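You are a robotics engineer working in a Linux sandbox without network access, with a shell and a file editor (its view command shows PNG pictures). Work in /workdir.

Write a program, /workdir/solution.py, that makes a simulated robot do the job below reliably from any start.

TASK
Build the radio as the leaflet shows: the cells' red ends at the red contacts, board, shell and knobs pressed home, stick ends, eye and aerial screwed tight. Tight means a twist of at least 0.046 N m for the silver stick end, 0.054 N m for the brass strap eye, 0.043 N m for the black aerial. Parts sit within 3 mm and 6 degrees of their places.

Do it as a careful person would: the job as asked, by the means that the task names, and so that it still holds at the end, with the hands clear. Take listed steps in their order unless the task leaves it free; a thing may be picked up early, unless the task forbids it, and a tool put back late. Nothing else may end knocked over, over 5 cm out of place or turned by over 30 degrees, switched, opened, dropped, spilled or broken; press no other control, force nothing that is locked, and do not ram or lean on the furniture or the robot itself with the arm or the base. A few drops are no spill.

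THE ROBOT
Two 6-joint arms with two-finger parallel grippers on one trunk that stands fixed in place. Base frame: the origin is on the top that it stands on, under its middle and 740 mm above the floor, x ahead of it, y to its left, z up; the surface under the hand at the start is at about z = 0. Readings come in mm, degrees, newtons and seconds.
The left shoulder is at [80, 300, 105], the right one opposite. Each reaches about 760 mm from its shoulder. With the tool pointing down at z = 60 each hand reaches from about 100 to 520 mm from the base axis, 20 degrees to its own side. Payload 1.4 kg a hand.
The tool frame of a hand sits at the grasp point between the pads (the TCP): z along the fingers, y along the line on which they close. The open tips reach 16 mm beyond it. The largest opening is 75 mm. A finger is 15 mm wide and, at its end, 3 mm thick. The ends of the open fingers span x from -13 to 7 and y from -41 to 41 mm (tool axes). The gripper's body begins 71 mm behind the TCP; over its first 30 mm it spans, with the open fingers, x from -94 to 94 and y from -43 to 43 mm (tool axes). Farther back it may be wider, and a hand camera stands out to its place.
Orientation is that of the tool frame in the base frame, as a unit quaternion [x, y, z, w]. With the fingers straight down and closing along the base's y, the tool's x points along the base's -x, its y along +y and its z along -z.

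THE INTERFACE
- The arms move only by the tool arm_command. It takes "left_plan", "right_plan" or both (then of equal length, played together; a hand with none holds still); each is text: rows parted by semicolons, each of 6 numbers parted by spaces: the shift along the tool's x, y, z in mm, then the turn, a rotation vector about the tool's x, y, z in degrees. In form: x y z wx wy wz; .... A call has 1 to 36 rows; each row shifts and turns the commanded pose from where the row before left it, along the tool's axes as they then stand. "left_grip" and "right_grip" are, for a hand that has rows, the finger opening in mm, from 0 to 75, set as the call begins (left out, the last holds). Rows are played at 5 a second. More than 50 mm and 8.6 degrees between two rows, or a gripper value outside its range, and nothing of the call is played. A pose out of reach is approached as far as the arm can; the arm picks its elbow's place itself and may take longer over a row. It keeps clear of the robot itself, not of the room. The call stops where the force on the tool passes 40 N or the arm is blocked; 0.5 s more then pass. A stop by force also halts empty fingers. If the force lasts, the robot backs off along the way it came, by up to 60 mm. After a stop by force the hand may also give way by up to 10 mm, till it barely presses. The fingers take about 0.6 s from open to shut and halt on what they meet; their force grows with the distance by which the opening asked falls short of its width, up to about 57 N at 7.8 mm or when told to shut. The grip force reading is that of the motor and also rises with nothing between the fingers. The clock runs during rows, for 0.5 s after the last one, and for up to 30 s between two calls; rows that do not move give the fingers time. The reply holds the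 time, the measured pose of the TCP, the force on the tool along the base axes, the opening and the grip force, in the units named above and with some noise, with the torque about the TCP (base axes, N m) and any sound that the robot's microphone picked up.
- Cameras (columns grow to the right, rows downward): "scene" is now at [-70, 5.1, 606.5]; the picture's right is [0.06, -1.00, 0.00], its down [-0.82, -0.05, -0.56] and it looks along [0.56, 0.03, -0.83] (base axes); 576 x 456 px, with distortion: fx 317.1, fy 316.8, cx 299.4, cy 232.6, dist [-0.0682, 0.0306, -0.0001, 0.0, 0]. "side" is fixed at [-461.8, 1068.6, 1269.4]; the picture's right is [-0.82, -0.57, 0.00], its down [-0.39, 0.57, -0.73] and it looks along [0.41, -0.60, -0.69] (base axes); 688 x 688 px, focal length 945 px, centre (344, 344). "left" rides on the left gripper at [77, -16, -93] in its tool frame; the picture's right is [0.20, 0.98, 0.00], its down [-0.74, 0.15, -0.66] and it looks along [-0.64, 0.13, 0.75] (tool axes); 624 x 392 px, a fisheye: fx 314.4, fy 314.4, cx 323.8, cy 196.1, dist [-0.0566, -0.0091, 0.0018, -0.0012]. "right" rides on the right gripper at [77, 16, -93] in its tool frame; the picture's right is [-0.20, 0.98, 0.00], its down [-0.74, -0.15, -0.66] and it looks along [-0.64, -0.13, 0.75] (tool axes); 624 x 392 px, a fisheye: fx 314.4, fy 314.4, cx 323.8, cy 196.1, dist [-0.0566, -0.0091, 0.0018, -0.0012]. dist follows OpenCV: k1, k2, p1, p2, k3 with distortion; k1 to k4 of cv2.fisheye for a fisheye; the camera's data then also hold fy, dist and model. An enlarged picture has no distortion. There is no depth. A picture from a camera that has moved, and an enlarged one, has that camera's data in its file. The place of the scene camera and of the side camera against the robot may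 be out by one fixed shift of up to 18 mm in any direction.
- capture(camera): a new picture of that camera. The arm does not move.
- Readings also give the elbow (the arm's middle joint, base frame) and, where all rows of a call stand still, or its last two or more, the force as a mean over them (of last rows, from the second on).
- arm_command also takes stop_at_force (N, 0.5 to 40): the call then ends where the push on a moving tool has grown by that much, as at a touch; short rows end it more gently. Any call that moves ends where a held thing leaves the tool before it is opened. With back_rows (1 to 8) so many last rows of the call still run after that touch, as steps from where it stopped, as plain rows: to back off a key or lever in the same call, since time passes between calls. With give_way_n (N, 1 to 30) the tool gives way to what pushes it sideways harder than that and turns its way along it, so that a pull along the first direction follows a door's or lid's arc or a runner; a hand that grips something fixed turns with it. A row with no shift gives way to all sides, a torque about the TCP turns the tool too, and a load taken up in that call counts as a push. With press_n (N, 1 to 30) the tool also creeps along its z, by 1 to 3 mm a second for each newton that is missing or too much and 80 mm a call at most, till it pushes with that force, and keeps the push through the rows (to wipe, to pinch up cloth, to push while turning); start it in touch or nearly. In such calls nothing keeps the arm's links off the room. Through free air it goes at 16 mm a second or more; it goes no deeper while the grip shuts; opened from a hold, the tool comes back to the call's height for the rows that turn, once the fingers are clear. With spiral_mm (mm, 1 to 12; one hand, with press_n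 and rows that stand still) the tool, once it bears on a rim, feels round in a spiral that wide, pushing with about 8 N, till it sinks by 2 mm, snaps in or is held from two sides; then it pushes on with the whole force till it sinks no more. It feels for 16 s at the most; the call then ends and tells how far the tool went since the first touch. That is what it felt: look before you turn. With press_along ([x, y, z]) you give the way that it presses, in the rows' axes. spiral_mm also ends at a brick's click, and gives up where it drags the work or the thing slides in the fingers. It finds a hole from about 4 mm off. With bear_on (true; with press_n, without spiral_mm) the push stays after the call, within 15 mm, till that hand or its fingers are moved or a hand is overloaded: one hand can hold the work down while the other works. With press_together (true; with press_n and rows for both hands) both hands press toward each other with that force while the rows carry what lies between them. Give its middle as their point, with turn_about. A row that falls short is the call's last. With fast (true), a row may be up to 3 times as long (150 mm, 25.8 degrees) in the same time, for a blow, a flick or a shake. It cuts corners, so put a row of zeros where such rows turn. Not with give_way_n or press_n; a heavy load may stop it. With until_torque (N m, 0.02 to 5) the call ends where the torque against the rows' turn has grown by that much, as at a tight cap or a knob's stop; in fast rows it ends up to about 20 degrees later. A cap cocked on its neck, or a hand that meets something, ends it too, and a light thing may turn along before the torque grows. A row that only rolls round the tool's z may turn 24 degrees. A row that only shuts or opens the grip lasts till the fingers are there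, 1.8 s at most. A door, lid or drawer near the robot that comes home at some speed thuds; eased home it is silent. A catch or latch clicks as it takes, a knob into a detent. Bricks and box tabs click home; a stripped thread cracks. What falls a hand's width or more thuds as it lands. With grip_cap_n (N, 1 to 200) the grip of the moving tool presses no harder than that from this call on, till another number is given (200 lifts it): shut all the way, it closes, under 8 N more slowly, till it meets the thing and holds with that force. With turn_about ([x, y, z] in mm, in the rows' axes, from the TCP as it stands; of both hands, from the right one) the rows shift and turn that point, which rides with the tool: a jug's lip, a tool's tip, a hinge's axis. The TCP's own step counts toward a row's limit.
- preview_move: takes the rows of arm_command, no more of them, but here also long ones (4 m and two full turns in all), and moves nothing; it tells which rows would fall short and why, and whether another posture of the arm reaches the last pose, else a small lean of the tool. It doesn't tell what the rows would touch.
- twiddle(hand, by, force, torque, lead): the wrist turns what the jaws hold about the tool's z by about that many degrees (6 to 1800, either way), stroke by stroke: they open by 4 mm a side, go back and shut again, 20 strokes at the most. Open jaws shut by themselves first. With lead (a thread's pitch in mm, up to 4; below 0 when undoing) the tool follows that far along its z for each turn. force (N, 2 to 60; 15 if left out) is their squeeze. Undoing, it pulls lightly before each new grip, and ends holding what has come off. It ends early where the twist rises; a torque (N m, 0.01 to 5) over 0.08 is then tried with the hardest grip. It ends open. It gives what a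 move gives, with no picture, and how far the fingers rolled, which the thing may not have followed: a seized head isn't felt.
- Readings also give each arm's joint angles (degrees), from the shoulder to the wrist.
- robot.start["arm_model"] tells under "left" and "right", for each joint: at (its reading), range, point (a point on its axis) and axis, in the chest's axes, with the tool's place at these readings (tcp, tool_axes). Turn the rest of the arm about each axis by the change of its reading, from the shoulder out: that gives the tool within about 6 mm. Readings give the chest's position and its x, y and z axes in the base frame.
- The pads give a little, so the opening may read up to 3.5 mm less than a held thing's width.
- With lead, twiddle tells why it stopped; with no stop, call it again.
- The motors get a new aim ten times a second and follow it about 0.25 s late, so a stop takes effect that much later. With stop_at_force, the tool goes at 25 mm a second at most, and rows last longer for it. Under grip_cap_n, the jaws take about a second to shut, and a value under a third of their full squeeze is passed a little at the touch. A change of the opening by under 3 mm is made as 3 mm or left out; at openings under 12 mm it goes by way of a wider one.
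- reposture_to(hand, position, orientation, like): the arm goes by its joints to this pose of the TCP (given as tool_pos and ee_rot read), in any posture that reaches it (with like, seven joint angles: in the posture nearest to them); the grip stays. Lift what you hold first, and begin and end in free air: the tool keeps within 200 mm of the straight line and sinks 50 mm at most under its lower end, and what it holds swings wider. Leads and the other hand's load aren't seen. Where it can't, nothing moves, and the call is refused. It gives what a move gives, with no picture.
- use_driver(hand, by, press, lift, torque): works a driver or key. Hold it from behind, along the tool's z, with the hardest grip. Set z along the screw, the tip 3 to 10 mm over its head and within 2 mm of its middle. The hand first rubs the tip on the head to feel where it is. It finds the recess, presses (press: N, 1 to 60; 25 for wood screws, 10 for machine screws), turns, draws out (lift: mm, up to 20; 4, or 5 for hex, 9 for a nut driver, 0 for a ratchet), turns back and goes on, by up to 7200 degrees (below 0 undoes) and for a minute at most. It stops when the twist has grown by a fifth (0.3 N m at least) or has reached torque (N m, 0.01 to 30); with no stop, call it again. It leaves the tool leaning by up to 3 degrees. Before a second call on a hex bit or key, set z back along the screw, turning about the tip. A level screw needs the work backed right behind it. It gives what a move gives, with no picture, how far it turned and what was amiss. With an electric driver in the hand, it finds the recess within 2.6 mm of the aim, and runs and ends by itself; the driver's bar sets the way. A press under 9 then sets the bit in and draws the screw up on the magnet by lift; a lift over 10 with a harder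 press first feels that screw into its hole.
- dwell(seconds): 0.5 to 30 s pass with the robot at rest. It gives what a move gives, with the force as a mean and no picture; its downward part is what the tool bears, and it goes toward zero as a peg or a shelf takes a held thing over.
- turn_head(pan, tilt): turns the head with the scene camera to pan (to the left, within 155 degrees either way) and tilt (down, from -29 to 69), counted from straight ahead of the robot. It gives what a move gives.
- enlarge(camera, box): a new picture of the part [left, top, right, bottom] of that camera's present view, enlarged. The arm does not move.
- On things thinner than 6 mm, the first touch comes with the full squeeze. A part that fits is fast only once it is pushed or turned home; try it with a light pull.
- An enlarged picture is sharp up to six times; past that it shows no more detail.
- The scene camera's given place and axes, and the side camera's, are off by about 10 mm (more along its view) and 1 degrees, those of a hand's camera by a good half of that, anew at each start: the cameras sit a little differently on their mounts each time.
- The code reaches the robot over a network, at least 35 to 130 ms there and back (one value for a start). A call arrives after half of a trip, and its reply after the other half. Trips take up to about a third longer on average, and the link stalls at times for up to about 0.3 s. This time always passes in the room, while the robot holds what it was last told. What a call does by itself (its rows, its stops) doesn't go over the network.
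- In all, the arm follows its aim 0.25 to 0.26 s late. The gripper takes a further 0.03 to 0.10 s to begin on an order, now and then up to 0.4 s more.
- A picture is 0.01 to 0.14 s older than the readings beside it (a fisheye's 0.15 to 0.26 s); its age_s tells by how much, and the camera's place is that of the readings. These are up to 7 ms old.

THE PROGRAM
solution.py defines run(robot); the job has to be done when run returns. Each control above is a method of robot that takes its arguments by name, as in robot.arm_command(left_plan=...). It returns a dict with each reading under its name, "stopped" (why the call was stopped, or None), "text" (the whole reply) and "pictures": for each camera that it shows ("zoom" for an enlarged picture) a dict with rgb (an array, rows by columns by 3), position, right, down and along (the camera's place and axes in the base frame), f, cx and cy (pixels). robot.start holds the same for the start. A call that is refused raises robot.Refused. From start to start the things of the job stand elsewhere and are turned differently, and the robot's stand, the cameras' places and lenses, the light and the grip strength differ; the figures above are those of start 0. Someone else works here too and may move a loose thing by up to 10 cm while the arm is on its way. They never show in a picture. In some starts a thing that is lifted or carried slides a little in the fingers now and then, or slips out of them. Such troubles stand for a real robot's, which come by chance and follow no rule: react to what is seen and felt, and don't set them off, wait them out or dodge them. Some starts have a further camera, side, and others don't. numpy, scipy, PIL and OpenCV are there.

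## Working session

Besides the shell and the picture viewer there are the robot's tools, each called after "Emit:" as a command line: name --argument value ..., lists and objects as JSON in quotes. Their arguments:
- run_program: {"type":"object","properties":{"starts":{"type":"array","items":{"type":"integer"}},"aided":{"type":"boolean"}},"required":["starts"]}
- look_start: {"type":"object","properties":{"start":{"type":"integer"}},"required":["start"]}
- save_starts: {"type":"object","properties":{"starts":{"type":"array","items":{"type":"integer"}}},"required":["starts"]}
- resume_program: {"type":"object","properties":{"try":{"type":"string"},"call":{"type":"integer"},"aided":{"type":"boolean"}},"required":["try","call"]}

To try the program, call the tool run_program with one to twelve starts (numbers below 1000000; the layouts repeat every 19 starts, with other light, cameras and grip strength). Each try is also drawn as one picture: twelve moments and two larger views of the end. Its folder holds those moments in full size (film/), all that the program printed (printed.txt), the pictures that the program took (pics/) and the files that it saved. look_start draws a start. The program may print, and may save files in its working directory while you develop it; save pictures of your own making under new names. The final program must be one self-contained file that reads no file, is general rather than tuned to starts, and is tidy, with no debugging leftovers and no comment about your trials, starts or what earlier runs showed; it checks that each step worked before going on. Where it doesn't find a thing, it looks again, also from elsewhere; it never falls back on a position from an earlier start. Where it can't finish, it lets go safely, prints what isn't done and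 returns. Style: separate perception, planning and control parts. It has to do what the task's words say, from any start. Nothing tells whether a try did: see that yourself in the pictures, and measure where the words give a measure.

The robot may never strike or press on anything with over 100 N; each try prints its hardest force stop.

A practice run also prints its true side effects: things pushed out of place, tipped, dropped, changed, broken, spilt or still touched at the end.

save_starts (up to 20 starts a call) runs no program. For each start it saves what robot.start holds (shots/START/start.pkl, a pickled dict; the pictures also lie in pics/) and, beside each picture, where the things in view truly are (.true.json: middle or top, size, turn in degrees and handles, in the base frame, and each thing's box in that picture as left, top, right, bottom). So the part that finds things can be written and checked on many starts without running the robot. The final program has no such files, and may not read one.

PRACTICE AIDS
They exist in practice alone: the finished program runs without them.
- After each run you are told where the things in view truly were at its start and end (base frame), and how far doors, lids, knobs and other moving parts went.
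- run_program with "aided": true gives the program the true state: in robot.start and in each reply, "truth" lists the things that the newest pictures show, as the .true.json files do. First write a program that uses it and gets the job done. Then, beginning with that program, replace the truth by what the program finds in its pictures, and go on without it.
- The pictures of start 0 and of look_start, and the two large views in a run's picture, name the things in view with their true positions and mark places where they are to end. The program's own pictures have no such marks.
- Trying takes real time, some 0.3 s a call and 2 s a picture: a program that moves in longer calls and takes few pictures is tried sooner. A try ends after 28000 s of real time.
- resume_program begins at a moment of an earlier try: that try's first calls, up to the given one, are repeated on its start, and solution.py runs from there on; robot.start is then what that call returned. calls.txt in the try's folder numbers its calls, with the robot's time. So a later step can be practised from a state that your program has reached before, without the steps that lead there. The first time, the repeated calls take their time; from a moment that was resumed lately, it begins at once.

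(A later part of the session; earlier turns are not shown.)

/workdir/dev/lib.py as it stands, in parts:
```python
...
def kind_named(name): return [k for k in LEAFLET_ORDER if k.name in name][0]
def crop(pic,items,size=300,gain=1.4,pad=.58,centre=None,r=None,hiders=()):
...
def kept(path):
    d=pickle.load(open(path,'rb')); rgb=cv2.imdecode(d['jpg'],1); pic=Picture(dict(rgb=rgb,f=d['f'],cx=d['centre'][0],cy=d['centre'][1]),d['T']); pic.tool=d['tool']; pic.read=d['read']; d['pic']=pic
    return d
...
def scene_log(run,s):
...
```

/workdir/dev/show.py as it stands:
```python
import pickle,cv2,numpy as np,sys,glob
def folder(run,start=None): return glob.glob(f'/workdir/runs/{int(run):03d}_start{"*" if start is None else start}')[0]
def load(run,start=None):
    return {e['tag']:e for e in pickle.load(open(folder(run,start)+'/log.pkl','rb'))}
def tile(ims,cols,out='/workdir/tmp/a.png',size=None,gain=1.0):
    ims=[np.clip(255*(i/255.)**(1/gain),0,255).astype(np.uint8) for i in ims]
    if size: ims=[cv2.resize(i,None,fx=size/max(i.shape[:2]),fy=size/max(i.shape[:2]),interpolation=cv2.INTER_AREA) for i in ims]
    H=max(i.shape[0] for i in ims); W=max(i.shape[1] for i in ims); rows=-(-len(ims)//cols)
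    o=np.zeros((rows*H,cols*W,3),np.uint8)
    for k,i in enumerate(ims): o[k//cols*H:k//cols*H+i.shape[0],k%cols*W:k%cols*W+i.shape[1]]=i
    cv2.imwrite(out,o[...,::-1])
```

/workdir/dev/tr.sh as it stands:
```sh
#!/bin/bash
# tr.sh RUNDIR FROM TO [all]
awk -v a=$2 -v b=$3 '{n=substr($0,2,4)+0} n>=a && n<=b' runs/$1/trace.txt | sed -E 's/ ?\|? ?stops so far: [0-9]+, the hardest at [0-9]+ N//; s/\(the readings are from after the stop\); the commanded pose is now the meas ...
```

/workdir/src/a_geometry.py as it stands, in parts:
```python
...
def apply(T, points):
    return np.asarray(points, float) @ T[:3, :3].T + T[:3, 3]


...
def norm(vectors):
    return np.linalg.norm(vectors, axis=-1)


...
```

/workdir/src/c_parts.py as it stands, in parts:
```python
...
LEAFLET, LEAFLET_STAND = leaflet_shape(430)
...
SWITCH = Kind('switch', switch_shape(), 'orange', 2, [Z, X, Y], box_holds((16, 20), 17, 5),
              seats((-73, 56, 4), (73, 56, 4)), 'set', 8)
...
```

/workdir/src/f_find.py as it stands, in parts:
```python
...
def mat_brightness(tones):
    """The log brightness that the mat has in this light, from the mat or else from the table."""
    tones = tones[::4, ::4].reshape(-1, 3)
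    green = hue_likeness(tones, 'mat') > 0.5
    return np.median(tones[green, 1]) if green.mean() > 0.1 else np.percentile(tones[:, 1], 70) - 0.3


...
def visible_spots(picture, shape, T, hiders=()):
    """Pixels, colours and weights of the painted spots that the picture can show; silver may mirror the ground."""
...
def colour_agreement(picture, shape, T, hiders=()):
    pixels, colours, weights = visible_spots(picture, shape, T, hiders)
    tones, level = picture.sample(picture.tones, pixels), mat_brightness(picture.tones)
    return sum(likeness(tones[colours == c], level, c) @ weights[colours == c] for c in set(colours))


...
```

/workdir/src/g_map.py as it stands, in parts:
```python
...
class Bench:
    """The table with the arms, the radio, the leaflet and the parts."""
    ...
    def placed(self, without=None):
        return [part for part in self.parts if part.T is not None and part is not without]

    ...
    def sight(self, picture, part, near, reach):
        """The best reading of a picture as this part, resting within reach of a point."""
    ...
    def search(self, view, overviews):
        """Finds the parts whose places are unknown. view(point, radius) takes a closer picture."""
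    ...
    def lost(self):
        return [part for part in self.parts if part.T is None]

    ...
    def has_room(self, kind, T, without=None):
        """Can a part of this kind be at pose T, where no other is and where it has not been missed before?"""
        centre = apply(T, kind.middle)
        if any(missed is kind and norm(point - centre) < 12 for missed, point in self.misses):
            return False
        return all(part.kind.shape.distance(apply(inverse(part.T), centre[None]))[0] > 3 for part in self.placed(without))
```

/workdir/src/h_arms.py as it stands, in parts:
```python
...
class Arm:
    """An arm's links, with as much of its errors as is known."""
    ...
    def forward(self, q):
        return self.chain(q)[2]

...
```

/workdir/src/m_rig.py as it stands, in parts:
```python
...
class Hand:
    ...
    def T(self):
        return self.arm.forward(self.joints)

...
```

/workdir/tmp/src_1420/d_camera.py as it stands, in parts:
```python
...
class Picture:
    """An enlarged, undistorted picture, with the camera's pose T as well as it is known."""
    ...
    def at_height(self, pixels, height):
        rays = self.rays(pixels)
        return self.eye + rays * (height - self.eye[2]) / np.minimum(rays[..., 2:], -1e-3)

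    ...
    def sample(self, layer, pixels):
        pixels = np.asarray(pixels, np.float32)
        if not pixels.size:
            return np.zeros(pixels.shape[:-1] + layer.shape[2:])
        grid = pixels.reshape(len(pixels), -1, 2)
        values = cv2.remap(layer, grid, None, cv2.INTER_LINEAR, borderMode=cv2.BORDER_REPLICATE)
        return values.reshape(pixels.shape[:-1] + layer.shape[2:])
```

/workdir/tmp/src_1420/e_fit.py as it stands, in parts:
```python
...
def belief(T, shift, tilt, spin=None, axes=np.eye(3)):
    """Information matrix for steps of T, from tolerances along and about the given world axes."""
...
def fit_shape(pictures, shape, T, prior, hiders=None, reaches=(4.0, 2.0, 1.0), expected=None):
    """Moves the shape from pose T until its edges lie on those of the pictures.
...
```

View /workdir/tmp/a.png

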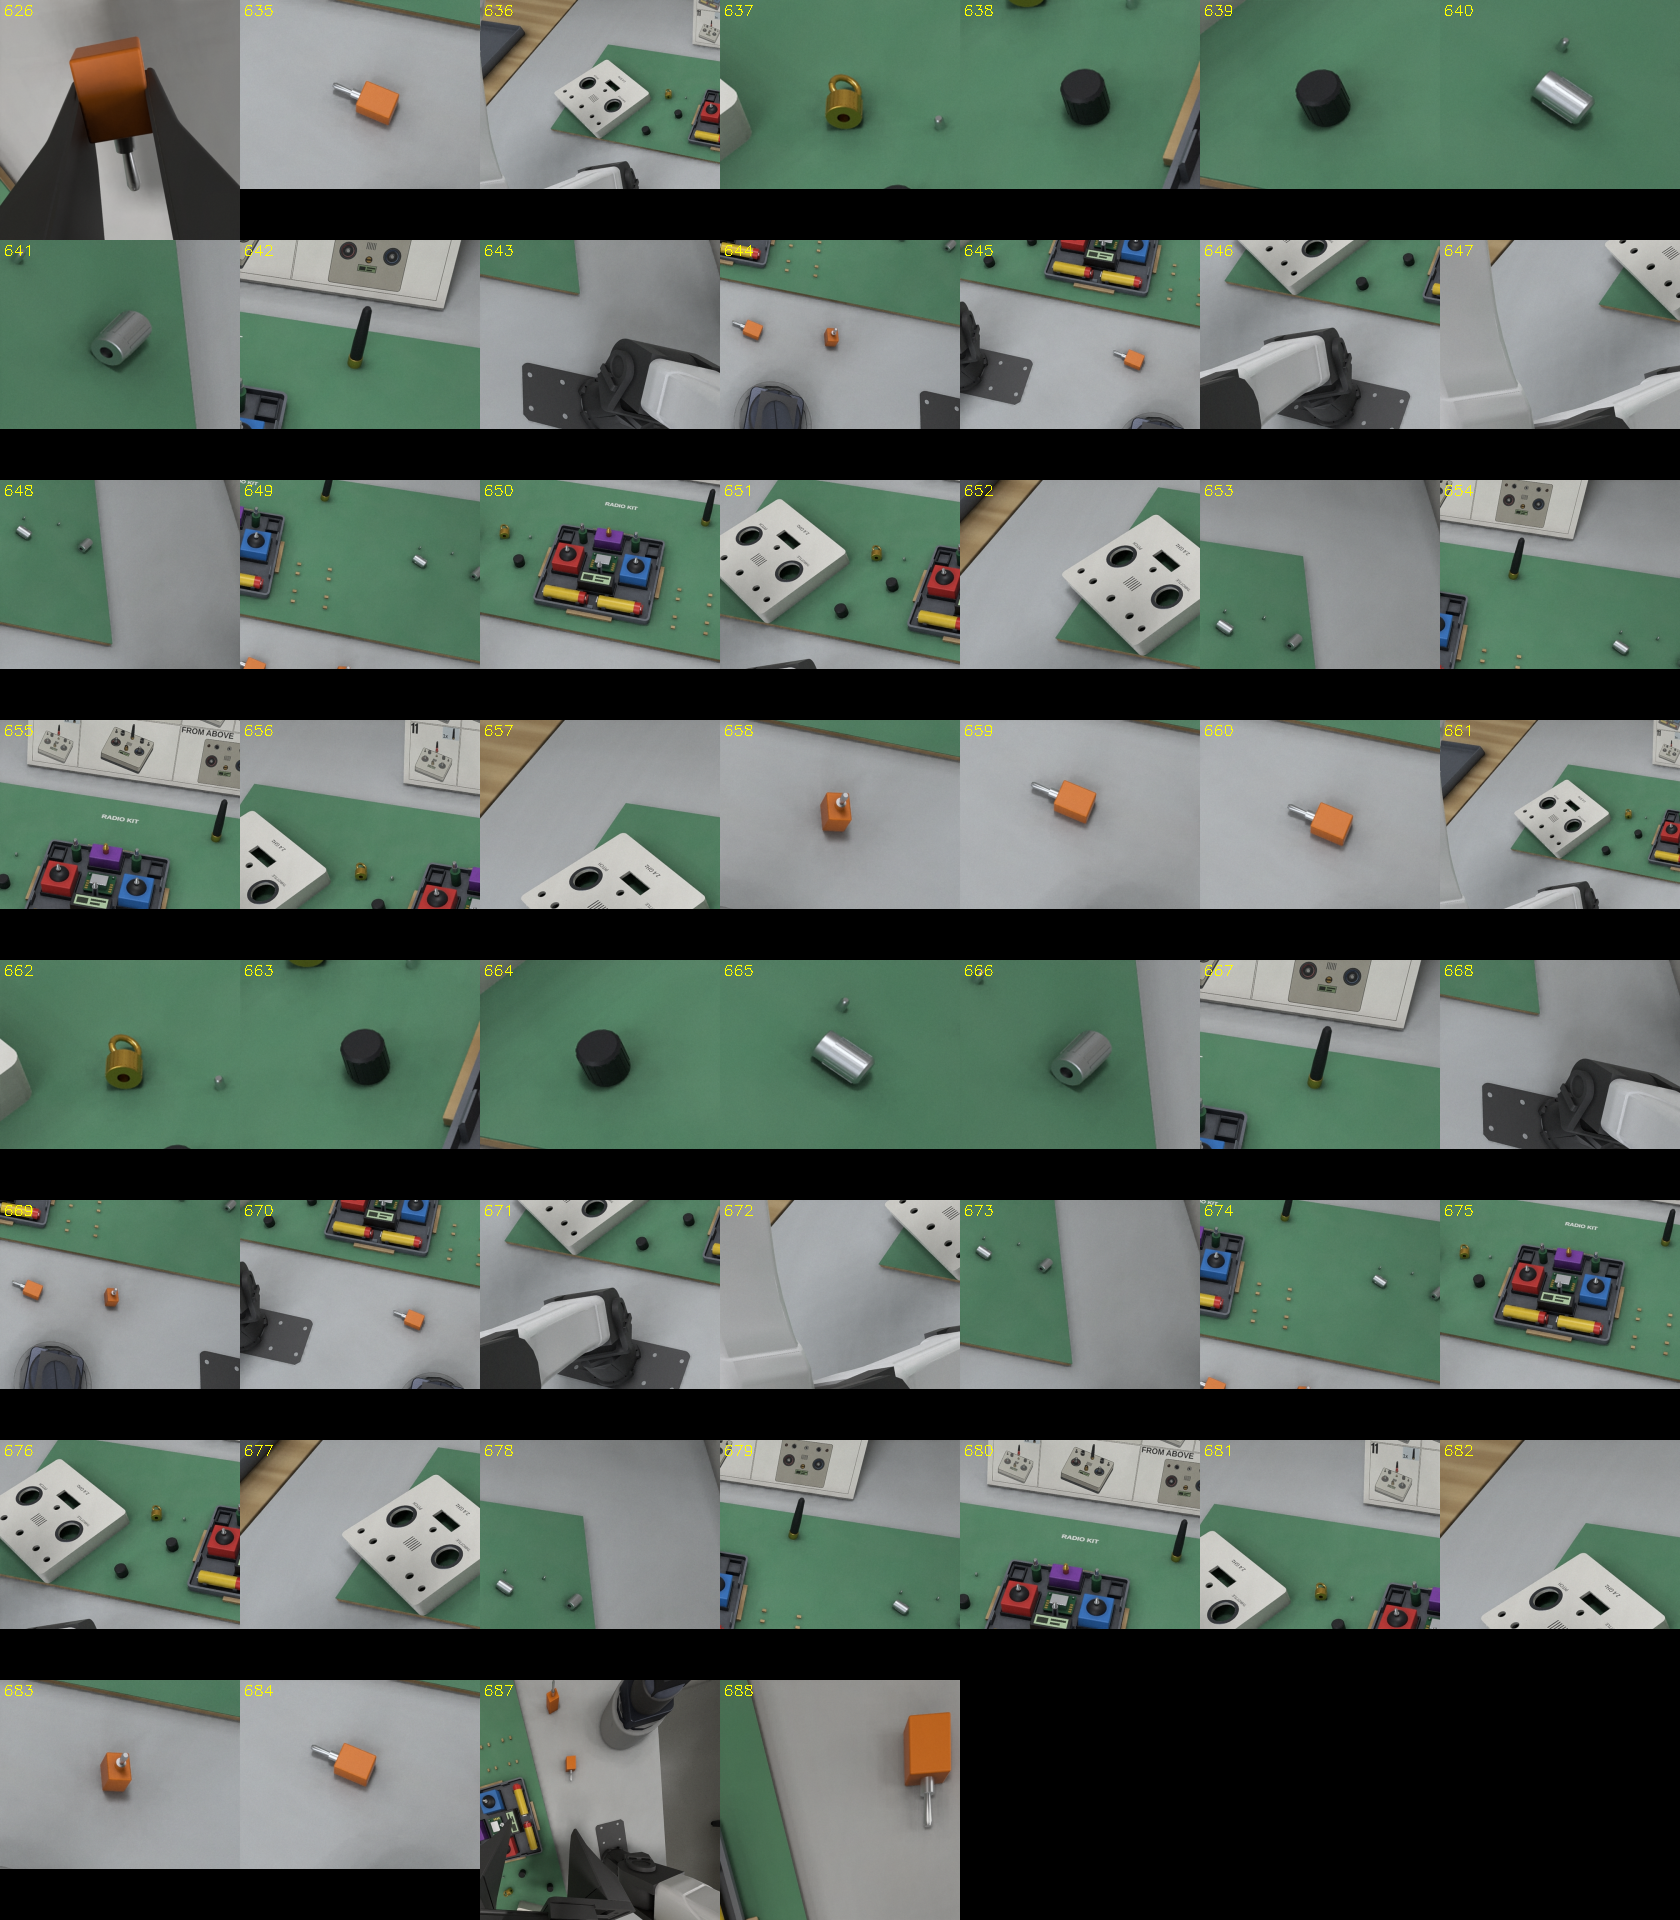

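```bash
cd /workdir; export PYTHONPATH=$PYTHONPATH:/workdir/dev OMP_NUM_THREADS=1 OPENBLAS_NUM_THREADS=1; cat >> dev/lib.py <<'EOF'
def state_bench(path):
    d=pickle.load(open(path,'rb')); v=d['values']; arms=[Arm('left',v[:24].reshape(4,6)),Arm('right',v[24:48].reshape(4,6))]; b=Bench(arms,d['radio']); b.leaflet=(LEAFLET_STAND,d['leaflet'])
    for p,x in zip(b.parts,d['parts']): p.T,p.seat,p.sure,p.fast,p.turned=x[:5]
    return b,d
def run_pic(run,n,cam,hiders=()):
    import json
    j=json.load(open(f'/workdir/runs/{run}/pics/{n:03d}_zoom.json')); j['rgb']=cv2.imread(f'/workdir/runs/{run}/pics/{n:03d}_zoom.png')[...,::-1].copy()
    return Picture(j,cam,list(hiders))
EOF
cat src/d_camera.py src/e_fit.py; cat > tmp/w4.py <<'EOF'
exec(open('/workdir/dev/lib.py').read())
b,d=state_bench('runs/023_start89/state/0610.pkl')
part=b.lost()[0]; print([p.kind.name for p in b.lost()])
ims=[]
for n in (658,659,683,684):
    pic=run_pic('023_start89',n,d['cam']); near=pic.at_height(pic.size/2,18)
    s=b.sight(pic,part,near,14); print(n,near,s.score,apply(s.T,SWITCH.middle),s.T[2,:3],b.has_room(SWITCH,s.T))
    f=fit_shape([pic],SWITCH.shape,s.T,belief(s.T,.01,.01),[[]],(1,)); print(f.support,colour_agreement(pic,SWITCH.shape,s.T),mat_brightness(pic.tones)); px,c,w=visible_spots(pic,SWITCH.shape,s.T); t=pic.sample(pic.tones,px); print(np.c_[t[:,0]-t[:,1],t[:,2]-t[:,1],t[:,1]-mat_brightness(pic.tones)][::3])
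    ims.append(crop(pic,[(SWITCH.shape,s.T)],400))
cv2.imwrite('tmp/a.png',np.hstack(ims)[...,::-1])
EOF
python tmp/w4.py
```

```text
# ======================================================================
# Perception: cameras
# ======================================================================

class Lens:
    """Projects points of a camera's frame into its plain, distorted picture."""

    def __init__(self, data):
        self.focal = np.array([data['f'], data.get('fy', data['f'])])
        self.centre = np.array([data['cx'], data['cy']])
        self.size = np.array(data['rgb'].shape[1::-1])
        self.fisheye = data.get('model') == 'fisheye'
        self.dist = np.r_[data.get('dist', []), np.zeros(5)]

    def pixels(self, points):
        points = np.atleast_2d(points)
        k = self.dist
        radius = norm(points[:, :2]) + 1e-9
        if self.fisheye:
            t = np.arctan2(radius, points[:, 2])
            bent = t * (1 + k[0] * t ** 2 + k[1] * t ** 4 + k[2] * t ** 6 + k[3] * t ** 8)
        else:
            t = radius / np.maximum(points[:, 2], 1e-6)
            bent = t * (1 + k[0] * t ** 2 + k[1] * t ** 4 + k[4] * t ** 6)
        return self.centre + self.focal * points[:, :2] * (bent / radius)[:, None]


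def camera_pose(data):
    axes = np.array([data['right'], data['down'], data['along']], float).T
    u, _, v = np.linalg.svd(axes)
    return pose(data['position'], u @ v)


class Picture:
    """An enlarged, undistorted picture, with the camera's pose T as well as it is known."""

    def __init__(self, data, T=None, hiders=()):
        self.rgb = np.asarray(data['rgb'])
        self.f = data['f']
        self.centre = np.array([data['cx'], data['cy']], float)
        self.size = np.array(self.rgb.shape[1::-1])
        self.T = camera_pose(data) if T is None else T
        self.hiders = list(hiders)  # the parts of the robot that are in view
        self.tones = cv2.GaussianBlur(np.log(self.rgb.astype(np.float32) + 12), (0, 0), 0.8)

    @property
    def eye(self):
        return self.T[:3, 3]

    def project(self, points):
        local = apply(inverse(self.T), points)
        return self.centre + self.f * local[..., :2] / np.maximum(local[..., 2:], 1e-6)

    def rays(self, pixels):
        flat = (np.asarray(pixels, float) - self.centre) / self.f
        return np.concatenate([flat, np.ones_like(flat[..., :1])], axis=-1) @ self.T[:3, :3].T

    def at_height(self, pixels, height):
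        rays = self.rays(pixels)
        return self.eye + rays * (height - self.eye[2]) / np.minimum(rays[..., 2:], -1e-3)

    def scale(self, point):
        """Pixels to the mm at this point."""
        return self.f / apply(inverse(self.T), point)[..., 2]

    def contains(self, pixels, margin=0):
        return ((pixels >= margin) & (pixels <= self.size - 1 - margin)).all(axis=-1)

    def sample(self, layer, pixels):
        pixels = np.asarray(pixels, np.float32)
        if not pixels.size:
            return np.zeros(pixels.shape[:-1] + layer.shape[2:])
        grid = pixels.reshape(len(pixels), -1, 2)
        values = cv2.remap(layer, grid, None, cv2.INTER_LINEAR, borderMode=cv2.BORDER_REPLICATE)
        return values.reshape(pixels.shape[:-1] + layer.shape[2:])


# ======================================================================
# Perception: fitting a shape to the edges in pictures
# ======================================================================

EDGE_CONTRAST = 0.035  # change of log colour per pixel at which an edge counts half


@dataclass
class Fit:
    T: np.ndarray            # the shape's pose
    support: float           # share of the visible edge points that lie on an edge of the picture
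    length: float            # mm of edge that were in view
    information: np.ndarray  # inverse covariance of a step along the shape's own axes


def hidden(points, eye, hiders):
    """For each point: does one of the hiders, given as (shape, pose, skin), stand in front of it?"""
    behind = np.zeros(len(points), bool)
    for shape, T, skin in hiders:
        back = inverse(T)
        behind |= shape.hides(apply(back, points), apply(back, eye), skin)
    return behind


class Outline:
    """The edge points of a shape that one picture can show."""

    def __init__(self, picture, shape, T, hiders=(), limit=900):
        eye = apply(inverse(T), picture.eye)
        points, tangents = shape.edges_from(eye)
        world = apply(T, points)
        keep = np.flatnonzero(picture.contains(picture.project(world), 4) & (picture.scale(world) > 0)
                              & (norm(np.cross(tangents, unit(points - eye))) > 0.25))
        stride = len(keep) // (2 * limit) + 1
        keep = keep[::stride]
        keep = keep[~shape.hides(points[keep], eye)]
        keep = keep[~hidden(world[keep], picture.eye, hiders)]
        self.picture, self.chosen, self.points, self.tangents = picture, keep, points[keep], tangents[keep]
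        self.spacing = shape.spacing * stride
        self.pixels = picture.project(world[keep])
        self.scale = picture.scale(world[keep])
        along = unit(picture.project(apply(T, self.points + 0.1 * self.tangents)) - self.pixels)
        self.normals = np.c_[-along[:, 1], along[:, 0]]
        self.found = self.strength = None

    def search(self, reach, count=4):
        """Notes the strongest edges within reach (mm) across each point, as offsets in pixels."""
        scale = np.median(self.scale)
        pitch = max(1.0, reach * scale / 16)
        half = int(np.ceil(reach * scale / pitch)) + 4
        offsets = pitch * np.arange(-half, half + 1)
        along = self.normals @ [[0, -1], [1, 0]]
        sideways = np.linspace(-1, 1, 5) * max(1.5, 0.5 * scale * min(self.spacing, 2.0))
        grid = (self.pixels[:, None, None] + offsets[:, None] * self.normals[:, None, None]
                + sideways[:, None, None] * along[:, None, None])
        profile = self.picture.sample(self.picture.tones, grid).mean(axis=1)
        slope = norm(profile[:, 3:-1] - profile[:, 1:-3] + 0.5 * (profile[:, 4:] - profile[:, :-4])) / 4
        left, middle, right = slope[:, :-2], slope[:, 1:-1], slope[:, 2:]
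        peaks = np.where((middle >= left) & (middle > right), middle, 0)
        best = np.argsort(-peaks, axis=1)[:, :count]
        left, middle, right, peaks = (np.take_along_axis(a, best, 1) for a in (left, middle, right, peaks))
        between = np.clip(0.5 * (left - right) / np.minimum(left - 2 * middle + right, -1e-9), -0.5, 0.5)
        self.found = offsets[best + 3] + pitch * between
        self.strength = peaks ** 2 / (peaks ** 2 + EDGE_CONTRAST ** 2)
        return self

    def misses(self, T):
        """How far (mm) each noted edge lies from its point at pose T, and how a step of T moves the point."""
        to_camera = inverse(self.picture.T) @ T
        local = apply(to_camera, self.points)
        pixels = self.picture.centre + self.picture.f * local[:, :2] / local[:, 2:]
        moved = ((pixels - self.pixels) * self.normals).sum(axis=1)
        pull = np.c_[self.normals, -(self.normals * local[:, :2]).sum(axis=1) / local[:, 2]] @ to_camera[:3, :3]
        return (self.found - moved[:, None]) / self.scale[:, None], np.c_[pull, np.radians(np.cross(self.points, pull))]

    def blur(self, spread):
        """The spread (mm) to allow, which is never finer than the pixels."""
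        return np.hypot(spread, 0.8 / self.scale)

    def votes(self, misses, spread):
        return self.strength * np.exp(-0.5 * (misses / self.blur(spread)[:, None]) ** 2)


def belief(T, shift, tilt, spin=None, axes=np.eye(3)):
    """Information matrix for steps of T, from tolerances along and about the given world axes."""
    shift, turns = np.broadcast_to(shift, 3), np.broadcast_to(tilt, 3).astype(float)
    if spin is not None:
        turns[2] = spin
    local = np.kron(np.eye(2), axes.T @ T[:3, :3])
    return local.T @ np.diag(1.0 / np.r_[shift, turns] ** 2) @ local


def fit_shape(pictures, shape, T, prior, hiders=None, reaches=(4.0, 2.0, 1.0), expected=None):
    """Moves the shape from pose T until its edges lie on those of the pictures.

    The prior (an information matrix) holds it near the expected pose, or else near T.
    hiders gives for each picture the (shape, pose, skin) of what may stand in front.
    """
    expected = T if expected is None else expected
    hiders = hiders or [()] * len(pictures)
    information, outlines = np.zeros((6, 6)), []
    for reach in reaches:
        outlines = [Outline(p, shape, T, h) for p, h in zip(pictures, hiders)]
        outlines = [o.search(reach) for o in outlines if len(o.points) > 5]
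        for spread in reach * np.array([0.5, 0.35, 0.25, 0.17, 0.12, 0.12]):
            information, gradient = np.zeros((6, 6)), -prior @ step_between(expected, T)
            for outline in outlines:
                misses, slopes = outline.misses(T)
                votes = outline.votes(misses, spread)
                votes /= votes.sum(axis=1, keepdims=True) + 0.25
                votes *= (outline.spacing / 5.0 / outline.blur(max(spread / 2, 0.12)) ** 2)[:, None]
                information += (slopes.T * votes.sum(axis=1)) @ slopes
                gradient += slopes.T @ (votes * misses).sum(axis=1)
            T = stepped(T, np.linalg.solve(information + prior, gradient))
    length = sum(o.spacing * len(o.points) for o in outlines)
    agreeing = sum(o.spacing * o.votes(o.misses(T)[0], 0.25).max(axis=1).sum() for o in outlines)
    return Fit(T, agreeing / max(length, 1.0), length, information)
['switch', 'switch']
658 [136.05 -73.    18.  ] 0.36744619018181146 [139.46 -70.49  23.84] [-0. -0.  1.] True
0.8126037049874751 0.2139208245498594 4.866463
[[ 0.5  -0.48 -0.48]
 [ 0.52 -0.55 -0.39]
 [ 0.53 -0.58 -0.34]
 [ 0.53 -0.59 -0.13]
 [ 0.51 -0.63 -0.13]
 [ 0.52 -0.61 -0.07]]
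659 [114.54  41.8   18.  ] 0.29222195929154654 [128.98  58.96   8.04] [ 1.    0.01 -0.02] True
0.7411409326087037 0.1355669788847283 4.920418
[[ 0.48 -0.5   0.01]
 [ 0.48 -0.51  0.  ]
 [ 0.48 -0.54  0.  ]
 [ 0.48 -0.48 -0.43]
 [ 0.47 -0.46 -0.37]
 [ 0.46 -0.44 -0.37]]
683 [136.05 -73.    18.  ] 0.35519162078012423 [139.45 -70.49  23.85] [-0. -0.  1.] True
0.8046993980483055 0.1998398991927388 4.866674
[[ 0.49 -0.47 -0.47]
 [ 0.51 -0.55 -0.38]
 [ 0.52 -0.56 -0.33]
 [ 0.54 -0.61 -0.15]
 [ 0.53 -0.63 -0.16]
 [ 0.52 -0.62 -0.07]]
684 [116.54  42.2   18.  ] 0.29608092390528273 [128.96  58.94   8.06] [ 1.    0.01 -0.02] True
0.741294465817839 0.1425014573178487 4.920805
[[ 0.47 -0.51  0.02]
 [ 0.48 -0.52  0.  ]
 [ 0.48 -0.52  0.  ]
 [ 0.49 -0.48 -0.45]
 [ 0.47 -0.46 -0.39]
 [ 0.47 -0.44 -0.39]]
```

```bash
cd /workdir; export PYTHONPATH=$PYTHONPATH:/workdir/dev OMP_NUM_THREADS=1 OPENBLAS_NUM_THREADS=1; cat > tmp/w5.py <<'EOF'
exec(open('/workdir/dev/lib.py').read())
import collections,json
names=['red','orange','yellow','brass','blue','purple','green','screen','black','silver','white']
print('        '+'   '.join(f'{n:14s}' for n in names))
def stats(pairs):
    S=collections.defaultdict(list)
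    for pic,K,T in pairs:
        px,c,w=visible_spots(pic,K.shape,T,pic.hiders)
        if not len(px): continue
        t=pic.sample(pic.tones,px); lv=mat_brightness(pic.tones)
        for n in set(c): S[n].append(np.median(np.c_[t[:,0]-t[:,1],t[:,2]-t[:,1],t[:,1]-lv][c==n],0))
    return '  '.join(('%5.2f%5.2f%5.1f'%tuple(np.median(S[n],0))).replace('0.','.').ljust(15) if S[n] else ' '*15 for n in names)
for f in sorted(glob.glob('runs/02[12]_start*')):
    try: b,pics=scene_log(int(f[5:8]),int(f.split('start')[1]))
    except Exception as e: continue
    pairs=[]
    for p in b.placed():
        c=apply(p.T,p.kind.middle); cand=[q for q in pics if norm(q.point-c)<15 and q.radius<2*p.kind.radius+40]
        if cand: pairs.append((cand[-1],p.kind,p.T))
    print(f[-2:],'S ',stats(pairs))
for f in sorted(glob.glob('runs/023*')):
  for side in (0,1):
    pairs=[]
    for k in glob.glob(f+'/keep/*_look.pkl'):
        d=kept(k)
        if d['T1'] is None or (norm(d['tool'][:3,3]-Arm('left').forward(d['read'])[:3,3])<40)!=(side==0): continue
        pairs.append((d['pic'],kind_named(d['kind']),d['T1']))
    print(f[-2:],'LR'[side]+' ',stats(pairs))
EOF
python tmp/w5.py
```

```text
        red              orange           yellow           brass            blue             purple           green            screen           black            silver           white         
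57 S   1.04-.16 -.7     .60-.99 -.3      .16-1.10  .3     .03-.88 -.4     -.60 .42 -.3      .42 .61 -.8     -.65-.41 -.4     -.11-.24  .4     -.01-.06 -1.0     .02-.05  .0      .03-.06  .5   
58 S   1.07-.12 -.8     .60-1.13 -.2     .17-.98  .3      .23-.83 -.1     -.71 .42 -.1      .56 .75 -.7     -.63-.41 -.4     -.10-.25  .4      .02-.05 -1.0     .04-.06 -.0      .04-.07  .5   
59 S   1.04-.08 -1.0    .53-.82 -.3      .14-.95  .3      .20-.81 -.1     -.69 .46 -.2      .50 .82 -.6     -.72-.38 -.3     -.15-.22  .4     -.09-.01 -1.0    -.02 .00  .1      .00-.03  .5   
60 S   1.06-.15 -.6     .61-.93 -.1      .18-1.08  .4     .21-.85  .1     -.74 .43 -.2      .53 .70 -.6     -.54-.40 -.4     -.09-.29  .5     -.01-.06 -.9      .05-.08  .3      .06-.09  .5   
61 S   1.05-.13 -.8     .58-1.00 -.4     .17-.97  .2      .22-.87 -.2     -.57 .41 -.4      .47 .67 -.8     -.71-.42 -.4     -.11-.26  .4     -.12-.08 -1.1     .02-.07 -.1      .03-.06  .5   
62 S   1.09-.13 -.8     .61-.99 -.2      .20-1.08  .3     .20-.85 -.0     -.56 .45  .1      .53 .71 -.7     -.65-.40 -.4     -.09-.25  .4     -.01-.02 -.9      .05-.04  .2      .06-.06  .5   
63 S   1.02-.20 -.8     .55-1.03 -.5     .18-1.07  .3     .18-.90  .0     -.68 .36 -.4      .50 .61 -.5     -.62-.45 -.3     -.09-.31  .4     -.01-.11 -1.0     .03-.09  .1      .05-.11  .5   
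64 S   1.00-.12 -.8     .54-.93 -.2      .12-.99  .3      .18-.80 -.2     -.76 .45 -.2      .47 .76 -.7     -.76-.40 -.4     -.18-.26  .4     -.09-.02 -1.0    -.04-.03  .1     -.02-.05  .5   
65 S   1.10-.12 -.7     .66-.99 -.2      .23-.99  .3      .30-.81 -.1     -.57 .40 -.2      .54 .70 -.7     -.61-.43 -.3     -.05-.28  .4      .01-.06 -1.0     .09-.05  .1      .11-.08  .5   
66 S   .96-.15 -.7      .60-1.05 -.4     .18-.95  .3      .23-.92 -.2     -.60 .39 -.4      .52 .69 -.8     -.63-.42 -.3     -.10-.28  .4     -.06-.11 -1.0     .03-.08 -.0      .05-.09  .5   
67 S   1.11-.14 -.8     .61-.93 -.3      .18-1.09  .3     .25-.89 -.3     -.71 .41 -.2      .50 .67 -.6     -.63-.43 -.3     -.09-.25  .5     -.00-.06 -1.0     .03-.06  .2      .06-.08  .5   
68 S   .91-.04 -.7      .55-.99 -.3      .11-.86  .3      .17-.74 -.1     -.79 .50 -.2      .41 .74 -.6     -.72-.32 -.4     -.16-.18  .4     -.12 .02 -1.0    -.03 .02  .1     -.02 .00  .5   
69 S   1.05-.17 -.8     .61-.97 -.4      .20-1.00  .2     .23-.89 -.2     -.67 .37 -.4      .46 .58 -.6     -.69-.47 -.4     -.09-.28  .3      .00-.06 -1.1     .05-.08 -.0      .06-.08  .4   
70 S   1.00-.11 -.8     .53-.87 -.4      .13-1.01  .1     .19-.79 -.3     -.78 .47 -.4      .43 .75 -.7     -.70-.34 -.4     -.15-.19  .4     -.09-.03 -1.2    -.03 .02  .1     -.00-.01  .4   
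71 S   1.12-.17 -.8     .60-1.01 -.2     .17-1.09  .3     .21-.84 -.1     -.69 .39 -.2      .41 .56 -.4     -.65-.43 -.4     -.11-.28  .4     -.04-.09 -.9      .02-.08  .1      .03-.09  .5   
72 S   .94-.11 -.8      .50-.80 -.2      .11-.92  .3      .16-.82 -.1     -.73 .45 -.2      .35 .63 -.6     -.70-.38 -.3     -.16-.23  .4     -.13-.05 -1.0    -.05-.01  .2     -.03-.05  .5   
73 S   1.06-.15 -.7     .60-1.00 -.2     .17-1.07  .3     .24-.87 -.2     -.59 .40 -.3      .52 .68 -.7     -.69-.44 -.3     -.10-.28  .4      .02-.05 -.9      .03-.08 -.0      .04-.08  .5   
74 S   1.13-.11 -.7     .60-.96 -.1      .15-1.08  .3    -.02-.86 -.4     -.74 .49 -.0      .53 .79 -.6     -.70-.37 -.4     -.11-.26  .4     -.08-.00 -.8      .03-.06  .1      .00-.03  .6   
75 S   .99-.17 -.9      .49-.62 -.3      .08-1.02  .2     .19-.84 -.2     -.66 .35 -.4      .41 .66 -1.1    -.72-.43 -.3     -.10-.23  .4     -.04-.04 -1.1     .01-.04  .1      .00-.00  .4   
77 L   1.04-.16 -.8     .61-1.08 -.3     .18-1.13  .2     .23-.81 -.2                       .40 .56 -.5     -.75-.44 -.5                      -.07-.06 -.9      .03-.07 -.2      .03-.06  .5   
77 R                    .58-1.13 -.1                      .20-.64  .1     -.74 .44 -.0      .49 .71 -.6     -.66-.41 -.4     -.14-.26  .4     -.02-.05 -.7      .01-.07  .2                    
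78 L   .90-.07 -.9      .50-.95 -.3      .10-1.06  .2     .18-.73 -.4                                       -.82-.34 -.4                      -.01 .07 -1.0    -.05 .01 -.1                    
78 R                                                      .20-.73 -.3     -.73 .44 -.2      .46 .77 -.9     -.77-.36 -.4     -.18-.21  .3     -.09 .00 -.9     -.03 .00 -.1                    
80 L   1.03-.09 -.6     .58-.91 -.1      .16-1.08  .3     .21-.77 -.1                                       -.75-.44 -.5                      -.01-.05 -.9      .00-.06 -.1      .02-.07  .4   
80 R   1.00-.11 -.6     .57-.96 -.2      .15-1.00  .2    -.06-.76 -.3     -.49 .40 -.3      .45 .67 -.9     -.67-.38 -.4     -.14-.26  .3     -.12-.06 -1.0     .00-.04 -.0                    
84 L   1.08-.15 -.8     .62-1.00 -.1     .19-1.12  .3     .26-.79 -.3                       .41 .56 -.5     -.63-.42 -.4     -.12-.30  .4      .04-.06 -.8      .03-.06  .0      .04-.09  .4   
84 R                    .64-1.15 -.3                      .27-.81 -.3     -.67 .41 -.1      .55 .67 -.6     -.70-.44 -.3     -.10-.32  .4      .05-.04 -.9      .05-.08  .0                    
87 L   1.09-.19 -.8     .61-.98 -.5      .20-1.20  .3     .27-.86 -.4     -.43 .35 -.2      .35 .43 -.5     -.69-.47 -.5     -.07-.31  .5      .04-.11 -.6      .05-.09 -.2                    
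87 R                                                      .25-.84 -.4     -.71 .39 -.2      .46 .56 -.4     -.64-.46 -.5                      -.01-.04 -.8      .02-.10 -.1                    
89 L   1.03-.14 -.8     .58-.85 -.4      .16-1.05  .2     .26-.83 -.5                       .39 .61 -.5     -.76-.43 -.5     -.13-.26  .0     -.05-.09 -1.1     .01-.06 -.3                    
89 R                    .57-.88 -.3                       .24-.71 -.1     -.75 .43 -.2      .40 .64 -.6     -.60-.37 -.5                      -.01-.02 -.5      .02-.01 -.2                    
91 L   1.06-.17 -.8     .59-.97 -.2      .19-1.18  .3     .25-.78 -.1                       .50 .66 -.7     -.59-.42 -.4     -.10-.27  .5     -.03-.13 -.9      .03-.08  .1                    
91 R                                                      .23-.75 -.2     -.66 .40 -.1                      -.59-.41 -.4     -.11-.32  .4     -.04-.10 -.8      .02-.04  .1                    
92 L   1.07-.14 -1.1                     .19-1.14  .2     .25-.69 -.2                       .35 .49 -.6     -.61-.36 -.4                                        .02 .01  .1                    
92 R                                                                                        .46 .68 -.9                      -.12-.25  .3     -.04-.12 -.5                                     
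```

```bash
cd /workdir; cat > tmp/w6.py <<'EOF'
import re,sys,glob,numpy as np,collections
H=collections.defaultdict(list); S=collections.defaultdict(list); W=collections.defaultdict(list)
for f in sorted(glob.glob(sys.argv[1]+'*/trace.txt')):
    w=None
    for l in open(f):
        m=re.search(r"grip_cap_n': 45.*\] w ([\d.]+)",l)
        if m: w=float(m[1])
        m=re.search(r'held ([a-z ]+) ([\d.]+) moved',l)
        if m:
            H[m[1]].append(float(m[2]))
            if w: W[m[1]].append(w); w=None
        m=re.search(r'saw ([a-z ]+) ([\d.]+) ',l)
        if m: S[m[1]].append(float(m[2]))
for k in H: print(f'{k:13s} held',np.percentile(H[k],[0,2,10,50]).round(2),'saw',np.percentile(S[k],[0,10,50]).round(2),'w',sorted(collections.Counter(W[k]).items()))
EOF
python tmp/w6.py runs/023; W=230 dev/tr.sh 023_start77 1236 1305 | grep -v "radio seen"; W=200 dev/tr.sh 023_start77 904 953 | grep -v "radio seen" | cut -c1-300
```

```text
main board    held [0.44 0.44 0.59 0.68] saw [0.62 0.66 0.81] w [(22.9, 2), (23.0, 7), (23.1, 6)]
cell          held [0.48 0.49 0.53 0.58] saw [0.39 0.68 0.75] w [(16.5, 1), (16.6, 4), (16.8, 11), (16.9, 1)]
radio module  held [0.3  0.4  0.44 0.55] saw [0.5  0.57 0.72] w [(24.8, 2), (24.9, 1), (25.0, 1), (25.1, 1), (25.2, 7), (43.1, 1), (43.2, 1)]
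display       held [0.51 0.57 0.59 0.69] saw [0.62 0.66 0.82] w [(19.2, 2), (53.1, 3), (53.2, 3), (53.3, 2)]
red gimbal    held [0.26 0.26 0.31 0.73] saw [0.67 0.68 0.71] w [(41.0, 3), (41.1, 2), (41.2, 1), (41.3, 3), (41.4, 1), (42.7, 1), (43.2, 1)]
blue gimbal   held [0.6  0.65 0.66 0.7 ] saw [0.65 0.66 0.74] w [(40.9, 1), (41.0, 1), (41.1, 5), (41.2, 1), (41.3, 1), (41.4, 1)]
switch        held [0.33 0.43 0.49 0.64] saw [0.25 0.42 0.7 ] w [(15.0, 3), (15.1, 1), (18.9, 7), (19.0, 5), (19.1, 2), (19.2, 3), (19.3, 1)]
front shell   held [0.58 0.59 0.63 0.68] saw [0.52 0.56 0.68] w [(36.4, 1), (36.5, 4)]
strap eye     held [0.25 0.25 0.27 0.44] saw [0.51 0.54 0.68] w [(14.7, 5)]
knob          held [0.74 0.75 0.77 0.79] saw [0.78 0.78 0.79] w [(15.7, 4)]
stick end     held [0.25 0.29 0.68 0.8 ] saw [0.75 0.77 0.78] w [(10.6, 1), (10.8, 5), (10.9, 3)]
aerial        held [0.5  0.51 0.7  0.74] saw [0.38 0.4  0.62] w [(11.5, 2), (12.2, 2), (12.8, 1), (12.9, 1)]
[1236 1934.4] . l arm_com 1 {'grip_cap_n': 60.0, 'left_grip': 0.0} [334.97 84.84 76.65] F [0.2, -0.1, 0.9] w 10.5 51.5 
[1237 1935.5] . l arm_com 30 {'until_torque': 0.11} [336.19 85.28 76.99] F [2.2, -2.1, 0.9] M [-0.01, 0.0, -0.05] roll 109.3 w 10.5 52.1 stopped in row 3 (left hand): the torque grew by the amount asked; the commanded pose is now 
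[1237 1935.5] twist 4 True
[1239 1938.4] STEP aerial 0
[1239 1938.4] survey
[1256 1944.7] found [('aerial', [492.0, 32.0, 14.0])] LOST []
[1257 1944.7] line_up aerial 0
[1257 1944.7] leg right slant 108 last False cost 66.8 take [478. -2. 28.] put [154. -86. 20.] q [ 35. 57. 44. 70. 79. -34.]
[1259 1956.6] saw aerial 0.59 [492.5 33.9 14.8] up [ 1. 0. -0.05] vs truth [1.2 2.5 0.8]
[1259 1956.6] leg right slant 135 last False cost 71.5 take [475. -6. 28.] put [168. -33. 18.] q [ 30. 33. 91. 24. 65. -31.]
[1261 1961.2] saw aerial 0.38 [491.4 31.6 15.5] up [ 1. 0. -0.06] vs truth [0. 0.2 1.5]
[1261 1961.2] leg right slant 135 last False cost 64.4 take [475. -8. 29.] put [168. -33. 18.] q [ 30. 33. 91. 25. 65. -32.]
[1263 1964.8] saw aerial 0.41 [491.6 27.9 15.7] up [ 1. 0. -0.06] vs truth [ 0.2 -3.5 1.7]
[1263 1964.8] leg right slant 135 last False cost 64.4 take [474. -12. 30.] put [168. -33. 18.] q [ 30. 32. 92. 24. 65. -31.]
[1263 1964.8] take aerial
[1265 1970.9] . r arm_com 9 {'stop_at_force': 15} [473.51 -11.88 30.07] F [-2.5, -1.7, -0.1] w 24.1 0.1 
[1268 1974.4] . r arm_com 1 {'grip_cap_n': 45.0, 'right_grip': 0.0} [476.7 -11.91 29.63] F [-2.1, -0.9, -0.7] w 0.0 40.0 
[1269 1975.5] SETBACK take the fingers did not close on the aerial
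[1269 1975.5] FAILED aerial the fingers did not close on the aerial
[1269 1975.5] recover 0
[1271 1978.5] survey
[1273 1985.3] STEP aerial 0
[1273 1985.3] line_up aerial 0
[1273 1985.3] leg left slant 45 last False cost 47.5 take [480. 21. 26.] put [279. 473. 26.] q [ 23. 49. 65. 61. 44. -76.]
[1275 1995.8] saw aerial 0.44 [484. 45.1 15.8] up [ 1. -0. -0.] vs truth [0.7 3.7 1.8]
[1275 1995.8] leg left slant 45 last False cost 37.8 take [479. 24. 27.] put [279. 473. 26.] q [ 23. 50. 63. 64. 44. -78.]
[1275 1995.8] take aerial
[1277 2002.0] . l arm_com 9 {'stop_at_force': 15} [478.4 23.99 27.67] F [-0.5, 0.5, -0.9] w 24.5 0.1 
[1281 2006.4] . l arm_com 1 {'grip_cap_n': 45.0, 'left_grip': 0.0} [480.22 24.84 26.99] F [1.7, -0.2, 1.6] w 11.5 42.0 
[1282 2006.4] held aerial 0.5 moved [ 4.37 -1.47 -3.58] [ 0.14 -0.67 0. ] vs truth [1.3 9. 1. ]
[1288 2013.3] . l arm_com 1 {'grip_cap_n': 45.0, 'left_grip': 0.0} [479.64 30.28 28.31] F [0.5, -0.7, 0.1] w 11.5 44.2 
[1289 2013.3] held aerial 0.51 moved [ 1.01 -0.19 -1.5 ] [-0.99 0.84 -0. ] vs truth [ 1.9 10. 1.3]
[1290 2015.0] set_down 0
[1293 2025.5] held aerial 0.85 moved [ 0.02 -0.39 0.45] [-0.35 0.2 0. ] vs truth [ 0.3 5.4 11.2]
[1295 2029.0] . l arm_com 5 {'stop_at_force': 15} [281.97 471.49 36.62] F [-0.7, -2.6, 4.1] w 11.5 43.8 stopped in row 5 (left hand): the force on the tool changed by as much as was asked; the commanded pose now lies on the row's 
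[1297 2031.9] line_up aerial 0
[1297 2031.9] leg left slant 0 last True cost 10.0 take [294. 469. 27.] put [388. 138. 66.] q [-37. 19. 108. 61. 89. 5.]
[1299 2038.4] saw aerial 0.68 [296. 463.9 47.9] up [-0. -0.01 1. ] vs truth [ 2. 0.3 -0.1]
[1299 2038.4] leg left slant 0 last True cost 7.0 take [296. 464. 27.] put [388. 138. 66.] q [-36. 18. 109. 60. 90. 6.]
[1299 2038.4] take aerial
[1301 2042.7] . l arm_com 9 {'stop_at_force': 15} [295.25 464.42 28.9 ] F [-0.1, 0.3, 1.0] w 24.5 0.0 
[1303 2045.5] . l arm_com 1 {'grip_cap_n': 45.0, 'left_grip': 0.0} [295.33 464.66 27.52] F [1.0, 1.1, 3.2] w 12.9 37.4 
[1304 2045.5] held aerial 0.74 moved [-1.28 0.11 0.01] [ 0.53 -0.02 0. ] vs truth [ 2.1 1.7 -0.2]
[1305 2047.2] insert 0
[1305 2047.2] carry_over 0
[ 904 1278.6] STEP knob 0
[ 904 1278.6] leg left slant 0 last True cost 1.8 take [299. 280. 28.] put [389. 182. 66.] q [ 4. 9. 120. 59. 89. 1.]
[ 904 1278.6] leg left slant 0 last True cost 3.1 take [231. 250. 28.] put [389. 182. 66.] q [ 2. -20. 145. 62. 89. 104.]
[ 904 1278.6] line_up knob 0
[ 904 1278.6] leg left slant 0 last True cost 1.8 take [299. 280. 28.] put [389. 182. 66.] q [ 4. 9. 120. 59. 89. 1.]
[ 907 1283.4] SETBACK line_up the knob is not where it was
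[ 907 1283.4] FAILED knob the knob is not where it was
[ 907 1283.4] recover 0
[ 909 1287.7] survey
[ 940 1293.4] found [('knob', [368.0, 269.0, 16.0]), ('knob', [231.0, 250.0, 16.0]), ('stick end', [422.0, -142.0, 14.0]), ('stick end', [353.0, -214.0, 14.0])] LOST ['aerial']
[ 941 1293.4] STEP knob 0
[ 941 1293.4] leg left slant 0 last True cost 4.5 take [368. 269. 28.] put [389. 182. 66.] q [ 5. 23. 102. 63. 89. 2.]
[ 941 1293.4] leg left slant 0 last True cost 3.1 take [231. 250. 28.] put [389. 182. 66.] q [ 2. -20. 145. 62. 89. 104.]
[ 941 1293.4] line_up knob 0
[ 941 1293.4] leg left slant 0 last True cost 3.1 take [231. 250. 28.] put [389. 182. 66.] q [ 2. -20. 145. 62. 89. 104.]
[ 943 1316.2] saw knob 0.8 [229.9 250.9 16. ] up [0. 0. 1.] vs truth [-0.8 0.1 0. ]
[ 943 1316.2] leg left slant 0 last True cost 0.1 take [230. 251. 28.] put [389. 182. 66.] q [ 2. -20. 145. 62. 89. 104.]
[ 945 1318.6] saw knob 0.79 [230. 251.9 16.1] up [0.01 0. 1. ] vs truth [-0.7 1.2 0.1]
[ 945 1318.6] leg left slant 0 last True cost -1.9 take [230. 252. 28.] put [389. 182. 66.] q [ 2. -20. 145. 62. 89. 104.]
[ 945 1318.6] take knob
[ 947 1323.2] . l arm_com 9 {'stop_at_force': 15} [229.81 253.54 29.67] F [-0.3, -1.0, 0.6] w 26.9 0.0 
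[ 951 1327.6] . l arm_com 1 {'grip_cap_n': 45.0, 'left_grip': 0.0} [230. 251.1 27.23] F [1.8, 0.6, -0.1] w 15.7 42.4 
[ 952 1327.6] held knob 0.82 moved [-1.07 0.66 -0. ] [-0.12 -0.15 0. ] vs truth [-1. 2.5 -1.1]
[ 953 1329.3] insert 0
[ 953 1329.3] carry_over 0
```

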